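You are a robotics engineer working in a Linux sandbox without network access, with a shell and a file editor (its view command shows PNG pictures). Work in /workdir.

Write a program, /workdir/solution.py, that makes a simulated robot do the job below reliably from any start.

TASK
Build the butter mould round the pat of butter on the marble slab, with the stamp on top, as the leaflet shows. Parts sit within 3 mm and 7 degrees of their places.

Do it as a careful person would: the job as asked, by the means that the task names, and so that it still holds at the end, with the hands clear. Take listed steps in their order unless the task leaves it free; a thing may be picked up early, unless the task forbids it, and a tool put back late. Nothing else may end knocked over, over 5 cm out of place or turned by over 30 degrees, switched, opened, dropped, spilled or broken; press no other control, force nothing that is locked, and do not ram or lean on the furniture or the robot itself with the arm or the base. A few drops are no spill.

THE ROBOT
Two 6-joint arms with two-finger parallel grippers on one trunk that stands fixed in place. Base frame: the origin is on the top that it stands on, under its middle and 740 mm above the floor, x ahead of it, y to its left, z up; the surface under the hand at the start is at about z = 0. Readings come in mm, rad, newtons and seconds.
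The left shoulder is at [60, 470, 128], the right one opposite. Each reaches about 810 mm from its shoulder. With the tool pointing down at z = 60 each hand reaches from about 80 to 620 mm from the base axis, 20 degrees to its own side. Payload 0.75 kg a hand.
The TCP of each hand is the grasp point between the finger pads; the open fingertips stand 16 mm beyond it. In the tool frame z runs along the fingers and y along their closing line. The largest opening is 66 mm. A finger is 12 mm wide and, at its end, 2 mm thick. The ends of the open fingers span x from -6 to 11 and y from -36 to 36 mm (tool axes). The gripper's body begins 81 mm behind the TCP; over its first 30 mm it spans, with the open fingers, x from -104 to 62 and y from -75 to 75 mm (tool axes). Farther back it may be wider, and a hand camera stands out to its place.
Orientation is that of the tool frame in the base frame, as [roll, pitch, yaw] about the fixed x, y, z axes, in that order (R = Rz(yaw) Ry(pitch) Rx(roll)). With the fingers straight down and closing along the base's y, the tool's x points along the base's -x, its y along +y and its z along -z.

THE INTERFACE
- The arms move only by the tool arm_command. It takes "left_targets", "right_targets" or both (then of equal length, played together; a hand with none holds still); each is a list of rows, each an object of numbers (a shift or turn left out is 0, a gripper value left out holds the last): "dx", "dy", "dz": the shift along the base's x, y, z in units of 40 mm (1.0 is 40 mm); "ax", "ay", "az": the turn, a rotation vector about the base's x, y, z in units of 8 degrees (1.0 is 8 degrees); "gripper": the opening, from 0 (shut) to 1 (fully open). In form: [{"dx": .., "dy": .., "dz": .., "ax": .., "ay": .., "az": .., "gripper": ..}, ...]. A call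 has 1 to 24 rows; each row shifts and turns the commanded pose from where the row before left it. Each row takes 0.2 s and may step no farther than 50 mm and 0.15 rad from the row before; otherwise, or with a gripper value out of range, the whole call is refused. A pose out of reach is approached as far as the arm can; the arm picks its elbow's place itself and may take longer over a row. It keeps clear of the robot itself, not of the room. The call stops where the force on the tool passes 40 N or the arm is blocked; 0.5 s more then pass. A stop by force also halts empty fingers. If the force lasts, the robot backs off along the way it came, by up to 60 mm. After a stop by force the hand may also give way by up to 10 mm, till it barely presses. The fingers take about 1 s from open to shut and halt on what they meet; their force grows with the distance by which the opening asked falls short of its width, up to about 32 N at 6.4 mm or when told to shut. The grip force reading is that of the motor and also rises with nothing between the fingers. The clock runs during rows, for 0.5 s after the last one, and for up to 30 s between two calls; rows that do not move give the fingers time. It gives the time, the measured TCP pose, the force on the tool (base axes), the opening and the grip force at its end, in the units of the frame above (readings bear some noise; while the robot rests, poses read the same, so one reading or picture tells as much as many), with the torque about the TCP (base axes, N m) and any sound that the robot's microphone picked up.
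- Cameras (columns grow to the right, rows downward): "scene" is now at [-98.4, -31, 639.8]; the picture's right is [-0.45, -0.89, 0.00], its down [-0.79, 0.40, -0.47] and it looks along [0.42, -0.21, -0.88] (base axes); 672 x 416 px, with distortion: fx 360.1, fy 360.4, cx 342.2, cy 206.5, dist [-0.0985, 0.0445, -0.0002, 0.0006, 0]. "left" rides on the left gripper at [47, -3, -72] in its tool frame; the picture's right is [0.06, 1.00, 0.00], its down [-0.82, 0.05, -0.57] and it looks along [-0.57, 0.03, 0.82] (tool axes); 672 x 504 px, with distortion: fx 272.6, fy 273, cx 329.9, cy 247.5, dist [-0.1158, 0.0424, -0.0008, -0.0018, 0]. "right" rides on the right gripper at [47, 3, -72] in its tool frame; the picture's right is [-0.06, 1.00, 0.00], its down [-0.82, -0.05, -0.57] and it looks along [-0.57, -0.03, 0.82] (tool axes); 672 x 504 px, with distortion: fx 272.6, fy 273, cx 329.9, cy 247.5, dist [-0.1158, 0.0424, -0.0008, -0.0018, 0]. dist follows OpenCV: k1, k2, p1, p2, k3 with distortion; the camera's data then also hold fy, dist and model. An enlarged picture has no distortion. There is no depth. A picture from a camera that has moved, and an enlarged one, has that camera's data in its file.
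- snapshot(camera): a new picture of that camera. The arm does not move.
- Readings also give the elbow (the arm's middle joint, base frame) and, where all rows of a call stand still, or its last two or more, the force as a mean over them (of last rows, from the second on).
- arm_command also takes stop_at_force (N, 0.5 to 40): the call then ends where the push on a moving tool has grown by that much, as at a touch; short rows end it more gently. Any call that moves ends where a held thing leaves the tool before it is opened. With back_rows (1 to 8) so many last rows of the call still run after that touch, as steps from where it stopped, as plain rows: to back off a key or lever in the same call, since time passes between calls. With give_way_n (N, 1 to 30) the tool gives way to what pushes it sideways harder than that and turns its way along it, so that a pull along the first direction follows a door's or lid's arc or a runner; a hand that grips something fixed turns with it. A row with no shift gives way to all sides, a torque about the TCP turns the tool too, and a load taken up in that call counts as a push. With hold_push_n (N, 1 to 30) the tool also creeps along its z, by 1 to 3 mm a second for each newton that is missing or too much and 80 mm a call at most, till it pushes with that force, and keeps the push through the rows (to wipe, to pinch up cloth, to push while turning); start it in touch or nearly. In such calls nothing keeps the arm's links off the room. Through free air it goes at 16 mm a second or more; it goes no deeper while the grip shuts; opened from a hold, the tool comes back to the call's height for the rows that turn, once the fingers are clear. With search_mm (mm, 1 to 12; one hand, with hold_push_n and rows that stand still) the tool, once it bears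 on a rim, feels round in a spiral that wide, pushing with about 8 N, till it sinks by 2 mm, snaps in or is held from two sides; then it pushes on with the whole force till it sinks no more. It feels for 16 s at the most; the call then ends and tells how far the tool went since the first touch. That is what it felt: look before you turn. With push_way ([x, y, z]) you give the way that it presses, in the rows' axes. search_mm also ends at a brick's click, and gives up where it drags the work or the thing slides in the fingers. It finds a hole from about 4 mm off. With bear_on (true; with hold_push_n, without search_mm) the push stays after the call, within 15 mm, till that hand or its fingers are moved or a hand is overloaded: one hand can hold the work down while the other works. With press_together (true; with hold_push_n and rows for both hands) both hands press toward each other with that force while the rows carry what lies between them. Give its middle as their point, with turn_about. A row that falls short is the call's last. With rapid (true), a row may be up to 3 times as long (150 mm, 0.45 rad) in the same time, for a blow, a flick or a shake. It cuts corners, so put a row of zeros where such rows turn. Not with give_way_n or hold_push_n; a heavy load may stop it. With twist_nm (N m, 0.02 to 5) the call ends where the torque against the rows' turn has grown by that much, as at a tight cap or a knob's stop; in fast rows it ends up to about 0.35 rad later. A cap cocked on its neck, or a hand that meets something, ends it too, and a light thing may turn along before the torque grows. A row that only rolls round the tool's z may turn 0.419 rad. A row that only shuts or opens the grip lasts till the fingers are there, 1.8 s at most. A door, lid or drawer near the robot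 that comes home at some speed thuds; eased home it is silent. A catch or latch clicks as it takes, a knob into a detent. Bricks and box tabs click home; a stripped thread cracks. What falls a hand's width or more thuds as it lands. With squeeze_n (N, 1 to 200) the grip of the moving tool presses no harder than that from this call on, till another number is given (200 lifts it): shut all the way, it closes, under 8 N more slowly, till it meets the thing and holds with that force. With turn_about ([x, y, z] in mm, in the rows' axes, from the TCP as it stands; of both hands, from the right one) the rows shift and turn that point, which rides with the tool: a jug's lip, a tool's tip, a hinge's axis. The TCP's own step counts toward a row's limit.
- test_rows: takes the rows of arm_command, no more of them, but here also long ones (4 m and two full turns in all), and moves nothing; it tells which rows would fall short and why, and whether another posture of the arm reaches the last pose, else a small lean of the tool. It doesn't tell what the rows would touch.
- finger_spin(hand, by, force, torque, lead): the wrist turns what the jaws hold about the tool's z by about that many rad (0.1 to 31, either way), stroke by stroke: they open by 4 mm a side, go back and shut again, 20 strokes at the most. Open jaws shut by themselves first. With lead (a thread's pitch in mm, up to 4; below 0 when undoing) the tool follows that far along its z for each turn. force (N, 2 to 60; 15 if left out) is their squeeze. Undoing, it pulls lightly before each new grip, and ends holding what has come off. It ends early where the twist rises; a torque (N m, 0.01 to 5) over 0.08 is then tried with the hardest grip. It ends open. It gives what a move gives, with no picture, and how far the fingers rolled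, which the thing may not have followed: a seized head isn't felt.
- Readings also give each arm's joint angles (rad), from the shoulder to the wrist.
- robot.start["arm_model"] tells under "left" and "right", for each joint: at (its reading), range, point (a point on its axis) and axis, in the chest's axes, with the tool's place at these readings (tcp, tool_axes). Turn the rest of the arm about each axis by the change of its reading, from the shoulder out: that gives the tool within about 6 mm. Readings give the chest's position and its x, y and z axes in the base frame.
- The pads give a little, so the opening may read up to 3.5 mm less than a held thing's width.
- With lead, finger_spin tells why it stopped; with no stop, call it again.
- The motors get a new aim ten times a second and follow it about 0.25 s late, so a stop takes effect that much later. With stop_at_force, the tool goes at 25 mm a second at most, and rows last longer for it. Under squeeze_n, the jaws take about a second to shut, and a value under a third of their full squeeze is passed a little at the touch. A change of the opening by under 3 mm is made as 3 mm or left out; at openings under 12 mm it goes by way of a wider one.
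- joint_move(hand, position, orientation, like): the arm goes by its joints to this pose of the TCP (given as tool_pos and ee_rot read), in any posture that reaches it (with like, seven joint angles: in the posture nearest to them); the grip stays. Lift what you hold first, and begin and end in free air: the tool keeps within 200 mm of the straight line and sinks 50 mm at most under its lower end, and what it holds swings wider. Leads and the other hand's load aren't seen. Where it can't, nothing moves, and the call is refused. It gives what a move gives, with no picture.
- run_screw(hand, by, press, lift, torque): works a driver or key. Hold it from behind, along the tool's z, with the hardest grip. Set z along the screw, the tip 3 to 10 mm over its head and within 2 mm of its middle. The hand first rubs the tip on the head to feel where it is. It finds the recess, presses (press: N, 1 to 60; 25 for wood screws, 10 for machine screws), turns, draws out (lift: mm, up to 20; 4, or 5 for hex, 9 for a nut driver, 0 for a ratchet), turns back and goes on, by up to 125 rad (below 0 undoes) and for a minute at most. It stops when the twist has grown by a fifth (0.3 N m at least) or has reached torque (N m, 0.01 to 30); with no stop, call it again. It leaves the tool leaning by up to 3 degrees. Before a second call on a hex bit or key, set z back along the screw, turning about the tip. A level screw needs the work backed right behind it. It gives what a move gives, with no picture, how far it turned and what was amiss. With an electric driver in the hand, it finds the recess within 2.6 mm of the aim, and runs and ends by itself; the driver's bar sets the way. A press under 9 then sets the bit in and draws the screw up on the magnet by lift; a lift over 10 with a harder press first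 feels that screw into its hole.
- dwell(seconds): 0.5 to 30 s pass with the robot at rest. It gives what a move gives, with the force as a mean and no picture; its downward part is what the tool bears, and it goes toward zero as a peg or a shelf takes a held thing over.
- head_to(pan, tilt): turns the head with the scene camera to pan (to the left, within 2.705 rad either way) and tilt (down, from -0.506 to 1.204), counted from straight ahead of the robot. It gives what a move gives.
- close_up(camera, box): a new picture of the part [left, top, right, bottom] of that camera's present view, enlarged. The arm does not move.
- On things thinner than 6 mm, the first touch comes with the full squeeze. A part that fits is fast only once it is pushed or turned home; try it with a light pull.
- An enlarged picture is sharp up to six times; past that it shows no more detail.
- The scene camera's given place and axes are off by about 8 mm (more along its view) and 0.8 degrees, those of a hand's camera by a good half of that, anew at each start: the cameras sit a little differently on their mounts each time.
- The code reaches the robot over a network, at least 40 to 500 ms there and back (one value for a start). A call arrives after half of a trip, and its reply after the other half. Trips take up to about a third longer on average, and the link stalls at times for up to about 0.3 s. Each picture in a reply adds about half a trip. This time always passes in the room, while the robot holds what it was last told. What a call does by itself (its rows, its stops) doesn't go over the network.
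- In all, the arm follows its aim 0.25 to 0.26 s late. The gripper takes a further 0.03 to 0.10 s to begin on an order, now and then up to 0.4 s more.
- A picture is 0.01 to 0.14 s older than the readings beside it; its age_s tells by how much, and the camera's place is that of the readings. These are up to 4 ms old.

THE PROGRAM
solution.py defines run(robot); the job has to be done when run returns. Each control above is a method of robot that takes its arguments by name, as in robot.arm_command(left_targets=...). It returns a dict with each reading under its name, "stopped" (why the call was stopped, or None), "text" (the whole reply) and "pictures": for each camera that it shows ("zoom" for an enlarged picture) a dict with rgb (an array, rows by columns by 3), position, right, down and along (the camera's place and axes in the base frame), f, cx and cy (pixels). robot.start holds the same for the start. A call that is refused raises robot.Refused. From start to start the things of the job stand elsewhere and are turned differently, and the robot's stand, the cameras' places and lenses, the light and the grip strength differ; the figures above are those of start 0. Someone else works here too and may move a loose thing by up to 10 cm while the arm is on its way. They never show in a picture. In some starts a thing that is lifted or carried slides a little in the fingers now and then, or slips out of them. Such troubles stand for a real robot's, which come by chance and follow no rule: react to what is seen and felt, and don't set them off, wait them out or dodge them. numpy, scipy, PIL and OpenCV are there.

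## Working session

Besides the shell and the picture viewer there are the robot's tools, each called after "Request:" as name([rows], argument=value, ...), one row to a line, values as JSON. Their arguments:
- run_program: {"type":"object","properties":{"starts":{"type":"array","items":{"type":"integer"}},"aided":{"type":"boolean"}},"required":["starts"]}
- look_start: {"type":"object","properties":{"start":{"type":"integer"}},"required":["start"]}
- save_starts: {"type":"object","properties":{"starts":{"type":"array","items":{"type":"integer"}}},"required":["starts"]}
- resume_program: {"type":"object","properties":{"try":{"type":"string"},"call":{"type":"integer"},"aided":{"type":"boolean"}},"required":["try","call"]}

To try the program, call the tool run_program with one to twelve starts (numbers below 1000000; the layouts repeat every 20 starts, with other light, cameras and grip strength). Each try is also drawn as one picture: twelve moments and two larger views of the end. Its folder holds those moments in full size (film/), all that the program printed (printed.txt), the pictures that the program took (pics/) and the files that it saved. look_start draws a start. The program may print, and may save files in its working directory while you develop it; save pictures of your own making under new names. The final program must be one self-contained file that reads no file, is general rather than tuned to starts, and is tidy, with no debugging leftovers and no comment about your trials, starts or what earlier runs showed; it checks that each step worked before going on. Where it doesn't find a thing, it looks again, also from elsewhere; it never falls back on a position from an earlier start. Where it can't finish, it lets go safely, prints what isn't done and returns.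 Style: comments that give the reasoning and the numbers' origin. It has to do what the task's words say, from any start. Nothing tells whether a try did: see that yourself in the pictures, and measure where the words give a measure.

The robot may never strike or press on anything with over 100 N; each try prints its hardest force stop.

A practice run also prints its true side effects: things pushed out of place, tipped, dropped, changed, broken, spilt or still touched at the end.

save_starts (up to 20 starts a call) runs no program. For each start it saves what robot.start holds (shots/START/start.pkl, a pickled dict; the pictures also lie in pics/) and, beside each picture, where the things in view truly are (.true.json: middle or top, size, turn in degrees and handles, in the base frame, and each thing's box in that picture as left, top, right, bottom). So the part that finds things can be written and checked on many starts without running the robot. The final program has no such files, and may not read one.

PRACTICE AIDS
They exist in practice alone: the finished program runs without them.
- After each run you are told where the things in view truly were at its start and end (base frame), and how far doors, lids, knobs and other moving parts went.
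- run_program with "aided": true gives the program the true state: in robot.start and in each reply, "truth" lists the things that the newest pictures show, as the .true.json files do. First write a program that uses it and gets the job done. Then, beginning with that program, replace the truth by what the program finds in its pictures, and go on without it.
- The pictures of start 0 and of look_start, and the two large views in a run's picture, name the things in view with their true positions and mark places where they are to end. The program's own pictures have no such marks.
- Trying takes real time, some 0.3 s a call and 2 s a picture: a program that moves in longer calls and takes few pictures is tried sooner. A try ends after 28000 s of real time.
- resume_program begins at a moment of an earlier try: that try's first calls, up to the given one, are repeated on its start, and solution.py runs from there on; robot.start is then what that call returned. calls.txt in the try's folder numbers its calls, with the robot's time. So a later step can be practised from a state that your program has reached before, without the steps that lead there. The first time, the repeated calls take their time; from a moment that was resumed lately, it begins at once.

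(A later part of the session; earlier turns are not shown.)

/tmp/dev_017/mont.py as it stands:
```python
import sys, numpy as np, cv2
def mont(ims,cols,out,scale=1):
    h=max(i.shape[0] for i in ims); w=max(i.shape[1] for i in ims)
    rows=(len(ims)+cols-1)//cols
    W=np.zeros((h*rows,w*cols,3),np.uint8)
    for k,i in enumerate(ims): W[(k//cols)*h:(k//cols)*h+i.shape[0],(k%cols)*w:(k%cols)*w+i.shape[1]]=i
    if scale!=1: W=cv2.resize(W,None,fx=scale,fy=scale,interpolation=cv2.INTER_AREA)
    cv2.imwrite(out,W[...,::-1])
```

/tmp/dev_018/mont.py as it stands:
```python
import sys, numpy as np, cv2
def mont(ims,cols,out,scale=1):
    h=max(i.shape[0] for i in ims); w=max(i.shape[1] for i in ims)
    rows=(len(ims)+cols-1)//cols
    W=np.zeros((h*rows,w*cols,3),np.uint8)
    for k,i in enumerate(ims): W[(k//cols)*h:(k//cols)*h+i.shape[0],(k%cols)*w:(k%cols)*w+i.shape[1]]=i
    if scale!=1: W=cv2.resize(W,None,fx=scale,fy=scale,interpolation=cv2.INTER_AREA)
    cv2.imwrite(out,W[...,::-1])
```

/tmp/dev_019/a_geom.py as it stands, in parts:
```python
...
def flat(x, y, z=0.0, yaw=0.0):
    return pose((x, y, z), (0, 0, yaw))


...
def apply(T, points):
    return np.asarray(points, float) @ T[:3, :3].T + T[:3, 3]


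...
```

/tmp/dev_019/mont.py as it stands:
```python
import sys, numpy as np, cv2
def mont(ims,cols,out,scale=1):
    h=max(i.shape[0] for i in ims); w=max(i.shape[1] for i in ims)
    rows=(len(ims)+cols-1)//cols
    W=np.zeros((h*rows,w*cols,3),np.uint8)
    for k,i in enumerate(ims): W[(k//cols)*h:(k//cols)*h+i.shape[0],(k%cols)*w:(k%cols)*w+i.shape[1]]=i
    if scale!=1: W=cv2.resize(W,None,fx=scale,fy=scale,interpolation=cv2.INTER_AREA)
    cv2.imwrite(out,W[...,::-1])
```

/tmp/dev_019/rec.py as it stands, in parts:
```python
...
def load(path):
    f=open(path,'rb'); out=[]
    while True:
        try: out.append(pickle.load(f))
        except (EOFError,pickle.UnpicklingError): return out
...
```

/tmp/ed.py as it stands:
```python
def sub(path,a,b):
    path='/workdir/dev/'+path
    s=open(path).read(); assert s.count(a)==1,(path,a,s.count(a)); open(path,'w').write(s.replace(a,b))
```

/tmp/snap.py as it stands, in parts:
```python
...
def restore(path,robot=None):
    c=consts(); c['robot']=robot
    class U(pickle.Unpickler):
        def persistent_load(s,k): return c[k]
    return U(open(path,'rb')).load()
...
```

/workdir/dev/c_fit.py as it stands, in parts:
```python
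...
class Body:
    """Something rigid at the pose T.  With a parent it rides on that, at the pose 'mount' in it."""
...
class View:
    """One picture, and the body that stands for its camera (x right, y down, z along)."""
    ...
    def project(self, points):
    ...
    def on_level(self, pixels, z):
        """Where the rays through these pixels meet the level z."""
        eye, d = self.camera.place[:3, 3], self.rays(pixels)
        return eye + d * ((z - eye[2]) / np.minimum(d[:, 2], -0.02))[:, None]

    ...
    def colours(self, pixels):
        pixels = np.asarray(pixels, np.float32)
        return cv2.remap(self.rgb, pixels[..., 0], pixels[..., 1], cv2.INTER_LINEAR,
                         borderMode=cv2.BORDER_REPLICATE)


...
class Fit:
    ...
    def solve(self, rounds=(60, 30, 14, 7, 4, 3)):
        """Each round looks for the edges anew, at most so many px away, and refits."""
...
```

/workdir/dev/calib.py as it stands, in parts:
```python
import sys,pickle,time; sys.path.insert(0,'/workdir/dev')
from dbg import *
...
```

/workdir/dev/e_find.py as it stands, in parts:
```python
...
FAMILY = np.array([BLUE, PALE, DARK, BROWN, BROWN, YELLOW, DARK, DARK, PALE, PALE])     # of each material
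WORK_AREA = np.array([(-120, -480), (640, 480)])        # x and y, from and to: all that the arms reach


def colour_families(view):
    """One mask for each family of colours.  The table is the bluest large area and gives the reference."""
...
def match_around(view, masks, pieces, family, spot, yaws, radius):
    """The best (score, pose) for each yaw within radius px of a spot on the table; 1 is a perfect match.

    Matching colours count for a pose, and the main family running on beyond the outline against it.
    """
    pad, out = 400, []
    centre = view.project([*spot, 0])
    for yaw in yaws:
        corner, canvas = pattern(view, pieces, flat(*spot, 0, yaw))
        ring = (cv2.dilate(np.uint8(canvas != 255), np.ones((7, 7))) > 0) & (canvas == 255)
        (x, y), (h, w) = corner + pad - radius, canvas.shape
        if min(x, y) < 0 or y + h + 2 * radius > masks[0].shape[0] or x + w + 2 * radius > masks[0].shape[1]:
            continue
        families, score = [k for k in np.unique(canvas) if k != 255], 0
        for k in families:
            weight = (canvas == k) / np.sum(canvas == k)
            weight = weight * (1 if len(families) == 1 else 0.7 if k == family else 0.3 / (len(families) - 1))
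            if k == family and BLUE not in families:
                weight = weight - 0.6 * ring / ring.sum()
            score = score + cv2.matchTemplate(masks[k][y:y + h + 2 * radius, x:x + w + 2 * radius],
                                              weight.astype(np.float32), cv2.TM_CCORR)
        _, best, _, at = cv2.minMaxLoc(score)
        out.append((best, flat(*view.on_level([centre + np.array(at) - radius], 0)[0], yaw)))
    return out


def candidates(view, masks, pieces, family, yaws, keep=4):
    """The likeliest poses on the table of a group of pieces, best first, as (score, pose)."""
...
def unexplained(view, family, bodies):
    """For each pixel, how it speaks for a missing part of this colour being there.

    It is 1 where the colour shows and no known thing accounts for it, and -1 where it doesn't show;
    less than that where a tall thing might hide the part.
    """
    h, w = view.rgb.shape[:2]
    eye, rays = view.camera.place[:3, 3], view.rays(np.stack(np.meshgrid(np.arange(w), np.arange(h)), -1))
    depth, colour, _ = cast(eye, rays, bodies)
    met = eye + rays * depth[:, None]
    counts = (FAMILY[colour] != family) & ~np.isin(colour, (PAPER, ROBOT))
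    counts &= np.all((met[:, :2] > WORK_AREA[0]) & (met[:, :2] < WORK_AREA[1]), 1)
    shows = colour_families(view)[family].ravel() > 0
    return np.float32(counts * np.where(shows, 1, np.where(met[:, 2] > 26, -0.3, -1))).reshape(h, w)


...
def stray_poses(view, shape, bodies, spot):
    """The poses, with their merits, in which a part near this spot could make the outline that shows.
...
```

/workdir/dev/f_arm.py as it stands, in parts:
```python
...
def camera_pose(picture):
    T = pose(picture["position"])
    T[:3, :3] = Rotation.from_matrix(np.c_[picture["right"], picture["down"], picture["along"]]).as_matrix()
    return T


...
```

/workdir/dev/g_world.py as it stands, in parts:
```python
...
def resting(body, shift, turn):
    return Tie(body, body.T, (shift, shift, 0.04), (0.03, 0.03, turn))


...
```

View /tmp/v.jpg

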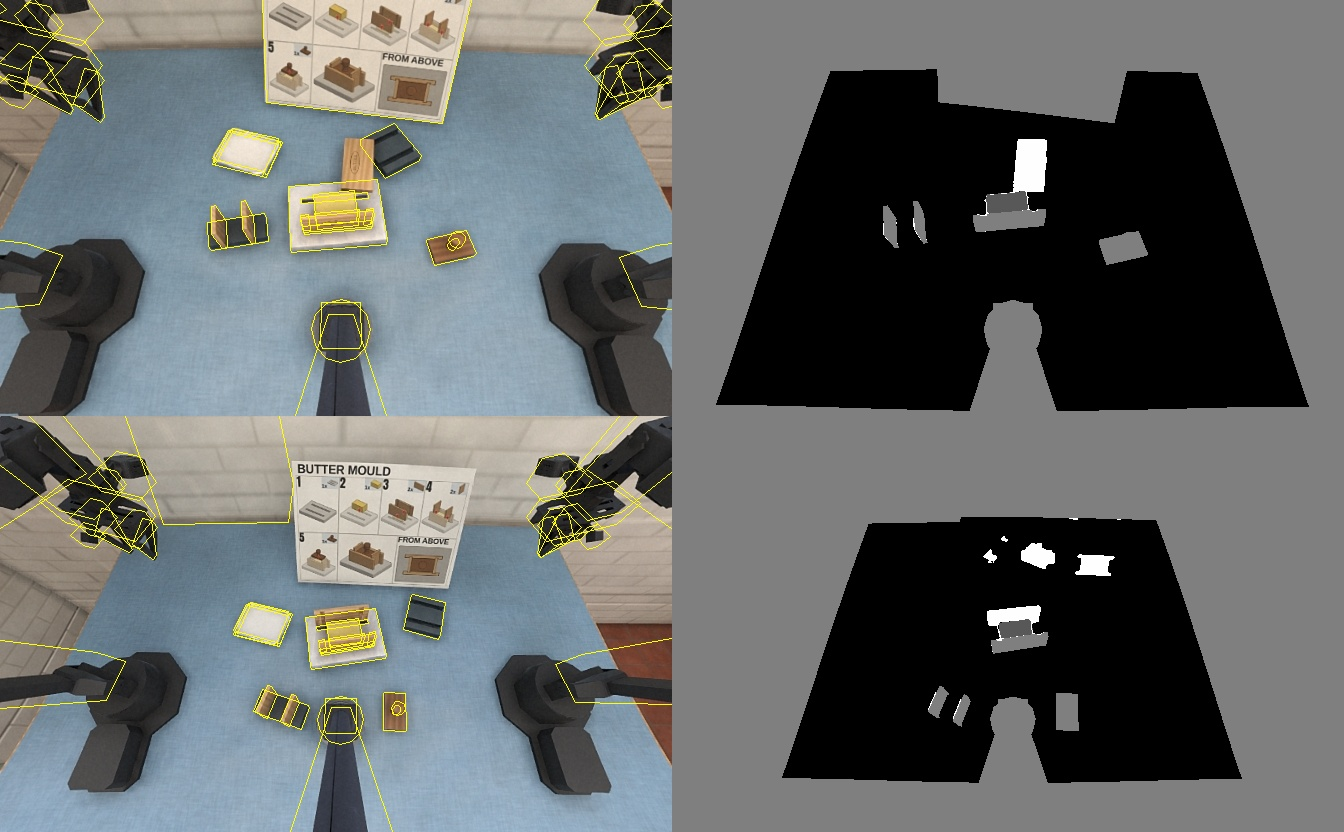

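```bash
cat > /tmp/mkov.py <<'EOF'
import sys,glob,pickle; sys.path.insert(0,'/workdir/dev')
from rec import load
out=[]
for f in sorted(glob.glob('/workdir/runs/*/rec.pkl')):
    fh=open(f,'rb'); L=[]
    for i in range(14):
        try: L.append(pickle.load(fh))
        except Exception: break
    tr=[t for n,k,r in L for t in (r.get('truth') or []) if t['name']=='leaflet']
    pics=[r['pictures']['scene'] for n,k,r in L if n=='snapshot' and k['camera']=='scene']
    if pics: out.append((f.split('/')[-2],pics[0],tr[0] if tr else None))
import json
for d in sorted(glob.glob('/workdir/shots/*')):
    st=pickle.load(open(d+'/start.pkl','rb')); j=json.load(open(d+'/pics/000_scene.true.json')); j=j if isinstance(j,list) else j['things']
    tr=[t for t in j if t['name']=='leaflet']
    out.append(('shot'+d.split('/')[-1],st['pictures']['scene'],tr[0] if tr else None))
pickle.dump(out,open('/tmp/ov.pkl','wb')); print(len(out))
EOF
python /tmp/mkov.py; cat > /tmp/tl.py <<'EOF'
import sys,pickle; sys.path.insert(0,'/workdir/dev')
from g_world import *
for name,pic,t in pickle.load(open('/tmp/ov.pkl','rb')):
    v=View(pic,Body('h',T=camera_pose(pic))); s=f"{name:12s} {t and (t['centre'][:2],t['yaw'])}"
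    facing, foot = np.arange(-126, -53, 6) * DEG, flat(0, 96)
    for score, T in candidates(v, colour_families(v), [(LEAFLET_FOOT, foot)], PALE, facing, 4):
        card = Body("leaflet", LEAFLET, T @ foot)
        fit = Fit([v], [card], [card], [resting(card, 15, 4)]).solve((20, 12, 7, 4))
        per=[0]*3
        if fit.seen:
            m=fit.seen[0][2]; ok=m['found']&(abs(m['left'])<1.5); per=[f"{ok[m['which']==k].sum()}/{(m['which']==k).sum()}" for k in range(3)]
        err=np.linalg.norm(card.T[:2,3]-t['centre'][:2]) if t else -1
        if score>0.5: s+=f" | {score:.2f} {per} e{err:.0f}"
    print(s.replace("'",""))
EOF
python /tmp/tl.py
```

```text
58
007_start0   ([566.0, -101.0], -89.0) | 0.96 [25/25, 5/5, 4/5] e1 | 0.91 [25/25, 5/5, 0/5] e1 | 0.87 [22/25, 0/5, 2/5] e50 | 0.80 [19/24, 0/5, 0/5] e103
007_start18  ([478.0, -15.0], -85.0) | 0.97 [24/24, 5/5, 0/5] e20 | 0.91 [24/24, 0/5, 5/5] e25 | 0.88 [16/20, 0/1, 0/5] e490 | 0.88 [15/20, 0/1, 0/5] e475
007_start3   ([585.0, -35.0], -98.0) | 0.90 [21/24, 0/5, 5/5] e22 | 0.83 [18/23, 0/5, 2/5] e51 | 0.83 [19/24, 2/5, 0/5] e51 | 0.79 [17/23, 0/5, 1/5] e77
007_start8   ([592.0, -12.0], -92.0) | 0.96 [21/21, 5/5, 5/5] e16 | 0.93 [21/21, 5/5, 5/5] e16 | 0.83 [18/21, 0/5, 0/5] e59 | 0.82 [19/21, 0/5, 2/5] e69
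008_start0   ([566.0, -101.0], -89.0) | 0.97 [25/25, 5/5, 4/5] e1 | 0.91 [25/25, 5/5, 1/5] e1 | 0.86 [22/25, 0/5, 2/5] e56 | 0.80 [19/24, 0/5, 0/5] e103
008_start10  ([608.0, -131.0], -88.0) | 0.97 [22/22, 5/5, 5/5] e20 | 0.94 [22/22, 5/5, 5/5] e20 | 0.86 [20/22, 0/5, 2/5] e64 | 0.84 [19/22, 0/5, 0/5] e73
008_start12  ([515.0, -111.0], -94.0) | 0.89 [19/26, 5/5, 6/6] e7 | 0.83 [19/26, 5/5, 6/6] e7 | 0.81 [19/26, 0/5, 3/6] e57 | 0.73 [1/20, 0/0, 3/5] e106
008_start14  ([555.0, -173.0], -88.0) | 0.98 [21/21, 5/5, 0/5] e26 | 0.91 [21/21, 0/5, 5/5] e22 | 0.89 [19/21, 0/5, 2/5] e65 | 0.88 [19/21, 1/5, 0/5] e45
008_start3   ([585.0, -35.0], -98.0) | 0.89 [21/24, 5/5, 0/5] e22 | 0.83 [19/24, 2/5, 0/5] e52 | 0.79 [17/23, 0/5, 1/5] e73 | 0.78 [17/23, 0/5, 0/5] e114
008_start8   ([592.0, -12.0], -92.0) | 0.95 [21/21, 5/5, 5/5] e16 | 0.93 [21/21, 5/5, 5/5] e16 | 0.83 [18/21, 0/5, 0/5] e59 | 0.82 [17/21, 0/5, 0/5] e96
009_start3   ([585.0, -35.0], -98.0) | 0.90 [21/24, 0/5, 5/5] e22 | 0.83 [19/24, 2/5, 0/5] e51 | 0.79 [17/23, 0/5, 1/5] e72 | 0.78 [17/23, 0/5, 0/5] e114
013_start3   ([585.0, -35.0], -98.0) | 0.89 [21/24, 0/5, 5/5] e22 | 0.83 [19/24, 2/5, 0/5] e52 | 0.79 [17/23, 0/5, 1/5] e72 | 0.78 [17/23, 0/5, 0/5] e114
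015_start12  ([515.0, -111.0], -94.0) | 0.89 [19/26, 5/5, 6/6] e7 | 0.83 [19/26, 5/5, 6/6] e7 | 0.81 [19/26, 0/5, 3/6] e57 | 0.73 [1/20, 0/0, 2/5] e106
015_start3   ([585.0, -35.0], -98.0) | 0.89 [21/24, 0/5, 5/5] e22 | 0.84 [19/24, 2/5, 0/5] e52 | 0.80 [17/23, 0/5, 1/5] e72 | 0.78 [17/23, 0/5, 0/5] e114
015_start5   ([482.0, -1.0], -94.0) | 0.98 [20/20, 4/4, 4/4] e11 | 0.95 [20/20, 4/4, 4/4] e11 | 0.89 [13/16, 0/4, 0/1] e467 | 0.87 [14/17, 0/1, 0/4] e441
016_start12  ([515.0, -111.0], -94.0) | 0.89 [19/26, 5/5, 6/6] e7 | 0.83 [19/26, 5/5, 6/6] e7 | 0.81 [19/26, 0/5, 3/6] e57 | 0.73 [2/20, 0/0, 3/5] e106
016_start3   ([585.0, -35.0], -98.0) | 0.90 [21/24, 0/5, 5/5] e22 | 0.83 [18/23, 0/5, 2/5] e51 | 0.83 [19/24, 2/5, 0/5] e52 | 0.79 [17/23, 0/5, 1/5] e72
016_start5   ([482.0, -1.0], -94.0) | 0.98 [20/20, 4/4, 4/4] e11 | 0.94 [20/20, 4/4, 4/4] e11 | 0.89 [13/16, 0/4, 0/1] e464 | 0.86 [12/16, 0/1, 0/4] e457
017_start10  ([608.0, -131.0], -88.0) | 0.99 [22/22, 5/5, 5/5] e20 | 0.93 [22/22, 5/5, 5/5] e20 | 0.86 [20/22, 0/5, 2/5] e63 | 0.83 [18/22, 0/5, 0/5] e76
017_start12  ([515.0, -111.0], -94.0) | 0.89 [19/26, 5/5, 6/6] e7 | 0.83 [19/26, 5/5, 6/6] e7 | 0.81 [19/26, 0/5, 3/6] e57 | 0.73 [1/20, 0/0, 3/5] e106
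017_start16  ([590.0, 11.0], -94.0) | 0.87 [17/22, 5/5, 0/5] e3 | 0.84 [17/22, 5/5, 0/5] e3 | 0.81 [17/22, 0/5, 2/5] e45 | 0.73 [1/18, 0/0, 1/4] e107
017_start8   ([592.0, -12.0], -92.0) | 0.95 [21/21, 5/5, 5/5] e16 | 0.93 [21/21, 5/5, 5/5] e16 | 0.83 [18/21, 0/5, 0/5] e59 | 0.82 [17/21, 0/5, 0/5] e96
018_start10  ([608.0, -131.0], -88.0) | 0.99 [22/22, 5/5, 5/5] e20 | 0.93 [22/22, 5/5, 5/5] e20 | 0.86 [20/22, 0/5, 2/5] e63 | 0.83 [18/22, 0/5, 0/5] e76
018_start12  ([515.0, -111.0], -94.0) | 0.89 [19/26, 5/5, 6/6] e7 | 0.83 [19/26, 5/5, 6/6] e7 | 0.81 [19/26, 0/5, 3/6] e57 | 0.73 [2/20, 0/0, 3/5] e105
018_start16  ([590.0, 11.0], -94.0) | 0.87 [17/22, 5/5, 0/5] e3 | 0.86 [17/22, 5/5, 0/5] e3 | 0.83 [17/22, 5/5, 0/5] e3 | 0.81 [17/22, 0/5, 2/5] e45
018_start8   ([592.0, -12.0], -92.0) | 0.96 [21/21, 5/5, 5/5] e16 | 0.92 [21/21, 5/5, 5/5] e16 | 0.83 [18/21, 0/5, 0/5] e59 | 0.82 [17/21, 0/5, 0/5] e96
019_start0   ([566.0, -101.0], -89.0) | 0.96 [25/25, 5/5, 4/5] e1 | 0.91 [25/25, 5/5, 0/5] e1 | 0.87 [22/25, 0/5, 2/5] e49 | 0.80 [19/24, 0/5, 0/5] e103
019_start1   ([530.0, -184.0], -96.0) | 0.97 [26/26, 6/6, 6/6] e7 | 0.90 [26/26, 6/6, 6/6] e8 | 0.87 [24/26, 0/5, 3/6] e43 | 0.80 [20/26, 0/6, 0/6] e106
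019_start11  ([581.0, -85.0], -91.0) | 0.99 [20/20, 4/4, 4/4] e17 | 0.93 [20/20, 4/4, 4/4] e17 | 0.88 [18/20, 1/4, 0/4] e38 | 0.86 [17/20, 0/4, 0/4] e58
019_start13  ([513.0, 4.0], -92.0) | 0.88 [23/26, 6/6, 0/6] e8 | 0.87 [23/26, 6/6, 0/6] e8 | 0.86 [23/26, 0/6, 2/6] e39 | 0.83 [22/26, 0/6, 0/6] e84
019_start14  ([555.0, -173.0], -88.0) | 0.98 [21/21, 5/5, 0/5] e26 | 0.91 [21/21, 0/5, 5/5] e22 | 0.90 [21/21, 5/5, 0/5] e26 | 0.88 [20/21, 1/5, 0/5] e32
019_start2   ([618.0, -146.0], -92.0) | 0.93 [16/19, 4/4, 4/4] e22 | 0.90 [16/19, 4/4, 0/4] e22 | 0.83 [16/19, 0/4, 0/4] e91 | 0.81 [14/19, 0/4, 0/4] e63
019_start3   ([585.0, -35.0], -98.0) | 0.90 [21/24, 0/5, 5/5] e22 | 0.83 [19/24, 1/5, 0/5] e51 | 0.79 [17/23, 0/5, 1/5] e72 | 0.78 [17/23, 0/5, 0/5] e114
019_start4   ([524.0, 18.0], -99.0) | 0.98 [24/24, 0/5, 5/5] e11 | 0.92 [24/24, 5/5, 0/5] e17 | 0.85 [21/24, 0/5, 2/5] e42 | 0.81 [20/25, 0/5, 0/5] e106
019_start5   ([482.0, -1.0], -94.0) | 0.98 [20/20, 4/4, 4/4] e11 | 0.95 [20/20, 4/4, 4/4] e11 | 0.89 [13/16, 0/4, 0/1] e467 | 0.87 [12/16, 0/1, 0/4] e448
019_start6   ([467.0, -92.0], -92.0) | 0.95 [16/16, 0/4, 0/1] e563 | 0.94 [17/17, 0/4, 0/1] e526 | 0.90 [14/17, 0/4, 0/2] e464 | 0.86 [11/17, 0/4, 0/4] e405
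019_start7   ([630.0, -131.0], -91.0) | 0.90 [17/23, 5/5, 5/5] e21 | 0.84 [17/23, 5/5, 5/5] e21 | 0.81 [17/23, 0/5, 2/5] e74 | 0.76 [16/23, 0/5, 0/5] e152
019_start9   ([638.0, 9.0], -85.0) | 0.99 [19/19, 4/4, 4/4] e18 | 0.95 [19/19, 4/4, 4/4] e18 | 0.84 [17/20, 0/4, 0/4] e88 | 0.84 [16/19, 0/4, 0/4] e72
shot0        ([566.0, -101.0], -89.0) | 0.97 [25/25, 6/6, 2/5] e8 | 0.91 [22/24, 2/6, 0/5] e49 | 0.89 [22/24, 2/6, 0/5] e51 | 0.87 [23/26, 0/6, 2/5] e52
shot1        ([530.0, -184.0], -96.0) | 0.96 [25/25, 5/6, 4/5] e9 | 0.92 [25/25, 5/6, 3/5] e9 | 0.89 [23/25, 1/6, 0/5] e47 | 0.88 [25/25, 3/6, 5/5] e6
shot10       ([608.0, -131.0], -88.0) | 0.91 [21/21, 2/5, 0/4] e25 | 0.88 [21/21, 1/5, 0/4] e34 | 0.87 [21/21, 2/5, 0/4] e25 | 0.82 [19/22, 0/5, 2/4] e76
shot11       ([581.0, -85.0], -91.0) | 0.98 [20/20, 4/4, 4/4] e16 | 0.93 [20/20, 4/4, 4/4] e16 | 0.85 [18/20, 1/4, 0/5] e38 | 0.82 [16/20, 0/4, 3/4] e99
shot12       ([515.0, -111.0], -94.0) | 0.90 [18/25, 6/6, 5/5] e7 | 0.84 [18/25, 6/6, 5/5] e7 | 0.83 [18/25, 6/6, 5/5] e7 | 0.82 [15/25, 1/5, 0/5] e48
shot13       ([513.0, 4.0], -92.0) | 0.87 [23/26, 6/6, 1/6] e9 | 0.86 [23/26, 6/6, 0/6] e9 | 0.86 [23/26, 6/6, 0/6] e9 | 0.83 [22/26, 0/6, 1/6] e78
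shot14       ([555.0, -173.0], -88.0) | 0.98 [21/21, 5/5, 0/5] e31 | 0.94 [21/21, 0/5, 5/5] e28 | 0.89 [19/21, 0/5, 0/5] e60 | 0.88 [19/21, 0/5, 2/5] e64
shot15       ([612.0, -139.0], -96.0) | 0.98 [20/20, 3/4, 3/4] e15 | 0.94 [20/20, 3/4, 3/4] e15 | 0.83 [18/20, 1/4, 1/4] e51 | 0.83 [17/20, 0/4, 0/4] e80
shot16       ([590.0, 11.0], -94.0) | 0.77 [17/22, 5/5, 0/5] e2 | 0.77 [17/22, 5/5, 0/5] e2 | 0.75 [17/21, 0/4, 5/5] e85 | 0.74 [15/22, 0/5, 4/5] e10
shot17       ([577.0, -94.0], -86.0) | 0.92 [21/21, 5/5, 0/5] e20 | 0.88 [21/21, 5/5, 0/5] e20 | 0.85 [21/21, 5/5, 0/5] e20 | 0.83 [19/21, 0/5, 3/5] e40
shot18       None | 0.97 [25/25, 0/5, 6/6] e-1 | 0.90 [19/19, 0/5, 0/1] e-1 | 0.89 [23/25, 1/5, 0/6] e-1 | 0.87 [15/19, 0/5, 0/1] e-1
shot19       ([546.0, 88.0], -92.0) | 0.98 [19/19, 4/4, 4/4] e14 | 0.95 [19/19, 3/4, 4/4] e14 | 0.88 [17/19, 0/4, 1/4] e50 | 0.82 [15/19, 0/4, 0/4] e91
shot2        ([618.0, -146.0], -92.0) | 0.86 [16/19, 4/4, 4/4] e18 | 0.84 [17/19, 4/4, 2/4] e21 | 0.76 [14/19, 0/4, 3/4] e113 | 0.75 [14/19, 1/4, 0/4] e49
shot3        ([585.0, -35.0], -98.0) | 0.89 [20/24, 0/6, 5/5] e24 | 0.84 [19/24, 2/6, 0/5] e51 | 0.82 [19/24, 2/6, 0/5] e51 | 0.81 [18/24, 0/6, 2/5] e76
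shot4        ([524.0, 18.0], -99.0) | 0.97 [25/25, 2/6, 5/5] e14 | 0.95 [25/25, 2/6, 5/5] e14 | 0.92 [25/25, 3/6, 0/5] e22 | 0.84 [22/25, 2/5, 0/5] e73
shot5        ([482.0, -1.0], -94.0) | 0.97 [20/20, 4/4, 4/4] e12 | 0.96 [20/20, 4/4, 4/4] e12 | 0.95 [20/20, 4/4, 4/4] e12 | 0.87 [12/16, 0/1, 0/4] e438
shot6        ([467.0, -92.0], -92.0) | 0.93 [16/20, 4/4, 0/4] e5 | 0.81 [13/17, 0/4, 0/2] e451 | 0.80 [14/17, 0/5, 0/1] e590 | 0.79 [14/17, 0/5, 0/1] e573
shot7        ([630.0, -131.0], -91.0) | 0.79 [15/22, 5/5, 5/5] e20 | 0.73 [15/22, 5/5, 5/5] e20 | 0.71 [15/22, 0/5, 2/5] e132 | 0.67 [8/25, 0/5, 2/5] e253
shot8        ([592.0, -12.0], -92.0) | 0.95 [21/21, 3/5, 5/5] e16 | 0.92 [21/21, 3/5, 5/5] e16 | 0.83 [19/21, 1/5, 0/5] e39 | 0.81 [17/21, 0/5, 0/5] e65
shot9        ([638.0, 9.0], -85.0) | 0.91 [20/21, 4/5, 4/4] e16 | 0.88 [18/20, 2/5, 0/4] e64 | 0.88 [18/20, 2/5, 0/4] e64 | 0.84 [20/21, 4/5, 4/4] e16
```

```bash
cd /tmp && cat > /tmp/e4.py <<'EOF'
from ed import sub
sub('e_find.py','''WORK_AREA = np.array([(-120, -480), (640, 480)])        # x and y, from and to: all that the arms reach

''','''WORK_AREA = np.array([(-120, -480), (600, 480)])        # x and y, from and to: where the hands can work


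def in_work_area(points):
    return np.all((points[..., :2] > WORK_AREA[0]) & (points[..., :2] < WORK_AREA[1]), -1)

''')
sub('e_find.py','''        out.append((best, flat(*view.on_level([centre + np.array(at) - radius], 0)[0], yaw)))
''','''        there = view.on_level([centre + np.array(at) - radius], 0)[0]
        if in_work_area(there):
            out.append((best, flat(*there, yaw)))
''')
sub('e_find.py','''    counts = (FAMILY[colour] != family) & ~np.isin(colour, (PAPER, ROBOT))
    counts &= np.all((met[:, :2] > WORK_AREA[0]) & (met[:, :2] < WORK_AREA[1]), 1)
''','''    counts = (FAMILY[colour] != family) & ~np.isin(colour, (PAPER, ROBOT)) & in_work_area(met)
''')
EOF
python /tmp/e4.py; python /tmp/tl.py | grep -E "start(6|18|5|9|7|2) |shot(6|18|9|7|2|16) "
```

```text
007_start18  ([478.0, -15.0], -85.0) | 0.97 [24/24, 5/5, 0/5] e20 | 0.91 [24/24, 0/5, 5/5] e25 | 0.88 [22/24, 0/5, 2/5] e40 | 0.81 [19/24, 0/5, 0/5] e117
015_start5   ([482.0, -1.0], -94.0) | 0.98 [20/20, 4/4, 4/4] e11 | 0.95 [20/20, 4/4, 4/4] e11 | 0.85 [18/20, 0/4, 1/4] e62 | 0.83 [17/20, 0/4, 0/4] e70
016_start5   ([482.0, -1.0], -94.0) | 0.98 [20/20, 4/4, 4/4] e11 | 0.94 [20/20, 4/4, 4/4] e11 | 0.86 [18/20, 0/4, 1/4] e62 | 0.83 [17/20, 0/4, 0/4] e70
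019_start2   ([618.0, -146.0], -92.0) | 0.93 [16/19, 4/4, 4/4] e22 | 0.90 [16/19, 4/4, 0/4] e22 | 0.83 [16/19, 0/4, 0/4] e91 | 0.81 [14/19, 0/4, 0/4] e63
019_start5   ([482.0, -1.0], -94.0) | 0.98 [20/20, 4/4, 4/4] e11 | 0.95 [20/20, 4/4, 4/4] e11 | 0.85 [18/20, 0/4, 1/4] e62 | 0.83 [17/20, 0/4, 0/4] e70
019_start6   ([467.0, -92.0], -92.0) | 0.93 [16/20, 0/4, 4/4] e2 | 0.86 [17/20, 4/4, 0/4] e5 | 0.85 [14/20, 1/4, 0/4] e49 | 0.78 [8/17, 0/1, 0/4] e383
019_start7   ([630.0, -131.0], -91.0) | 0.90 [17/23, 5/5, 5/5] e21 | 0.84 [17/23, 5/5, 5/5] e21 | 0.81 [17/23, 0/5, 2/5] e74 | 0.76 [16/23, 0/5, 0/5] e152
019_start9   ([638.0, 9.0], -85.0) | 0.99 [19/19, 4/4, 4/4] e18 | 0.95 [19/19, 4/4, 4/4] e18 | 0.84 [17/20, 0/4, 0/4] e88 | 0.84 [16/19, 0/4, 0/4] e72
shot16       ([590.0, 11.0], -94.0) | 0.77 [17/22, 5/5, 0/5] e2 | 0.77 [17/22, 5/5, 0/5] e2 | 0.75 [17/21, 0/4, 5/5] e85 | 0.74 [15/22, 0/5, 4/5] e10
shot18       None | 0.97 [25/25, 0/5, 6/6] e-1 | 0.89 [23/25, 1/5, 0/6] e-1 | 0.88 [23/25, 0/5, 2/5] e-1 | 0.78 [19/25, 0/5, 0/6] e-1
shot2        ([618.0, -146.0], -92.0) | 0.86 [16/19, 4/4, 4/4] e18 | 0.84 [17/19, 4/4, 2/4] e21 | 0.76 [14/19, 0/4, 3/4] e113 | 0.75 [14/19, 1/4, 0/4] e49
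shot6        ([467.0, -92.0], -92.0) | 0.93 [16/20, 4/4, 0/4] e5 | 0.86 [17/20, 4/4, 0/4] e5 | 0.84 [14/20, 1/4, 0/4] e49 | 0.79 [15/20, 0/4, 0/4] e105
shot7        ([630.0, -131.0], -91.0) | 0.79 [15/22, 5/5, 5/5] e20 | 0.73 [15/22, 5/5, 5/5] e20 | 0.71 [15/22, 0/5, 2/5] e132 | 0.67 [8/25, 0/5, 2/5] e253
shot9        ([638.0, 9.0], -85.0) | 0.91 [20/21, 4/5, 4/4] e16 | 0.88 [18/20, 2/5, 0/4] e64 | 0.88 [18/20, 2/5, 0/4] e64 | 0.84 [20/21, 4/5, 4/4] e16
```

```bash
cat > /tmp/ts3.py <<'EOF'
import sys,time; sys.path.insert(0,'/tmp')
from snap import *
from mont import mont
from rec import load
ims=[]; keep=[]
def face(view,T,y,k=5):
    x,z=np.meshgrid(np.arange(-68,68,1/k),np.arange(66,-4,-1/k))
    return view.colours(view.project(apply(T,np.stack([x,np.full_like(x,y),z],-1)))).astype(np.uint8)
for run,n,c in (('019_start3',130,133),('019_start6',118,121)):
    w=restore(f'/tmp/snap_{run}_{n}.pkl'); L=load(f'/workdir/runs/{run}/rec.pkl')
    view=View(L[c][2]['pictures']['zoom'],w.head)
    P=sorted(stray_poses(view,SIDE,w.bodies,np.array([300,0,20])),key=lambda p:-p[0]); T=P[0][1]
    eye=apply(inv(T),w.head.T[:3,3]); ims.append(face(view,T,np.sign(eye[1])*5.5)); keep.append((view,T))
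    b=next(b for b in w.sides if b.on is w.slab)
    eye=apply(inv(b.T),w.head.T[:3,3]); ims.append(face(view,b.T,np.sign(eye[1])*5.5)); keep.append((view,b.T))
mont(ims,2,'/tmp/v.jpg')
EOF
python /tmp/ts3.py
```

```text
(no output)
```

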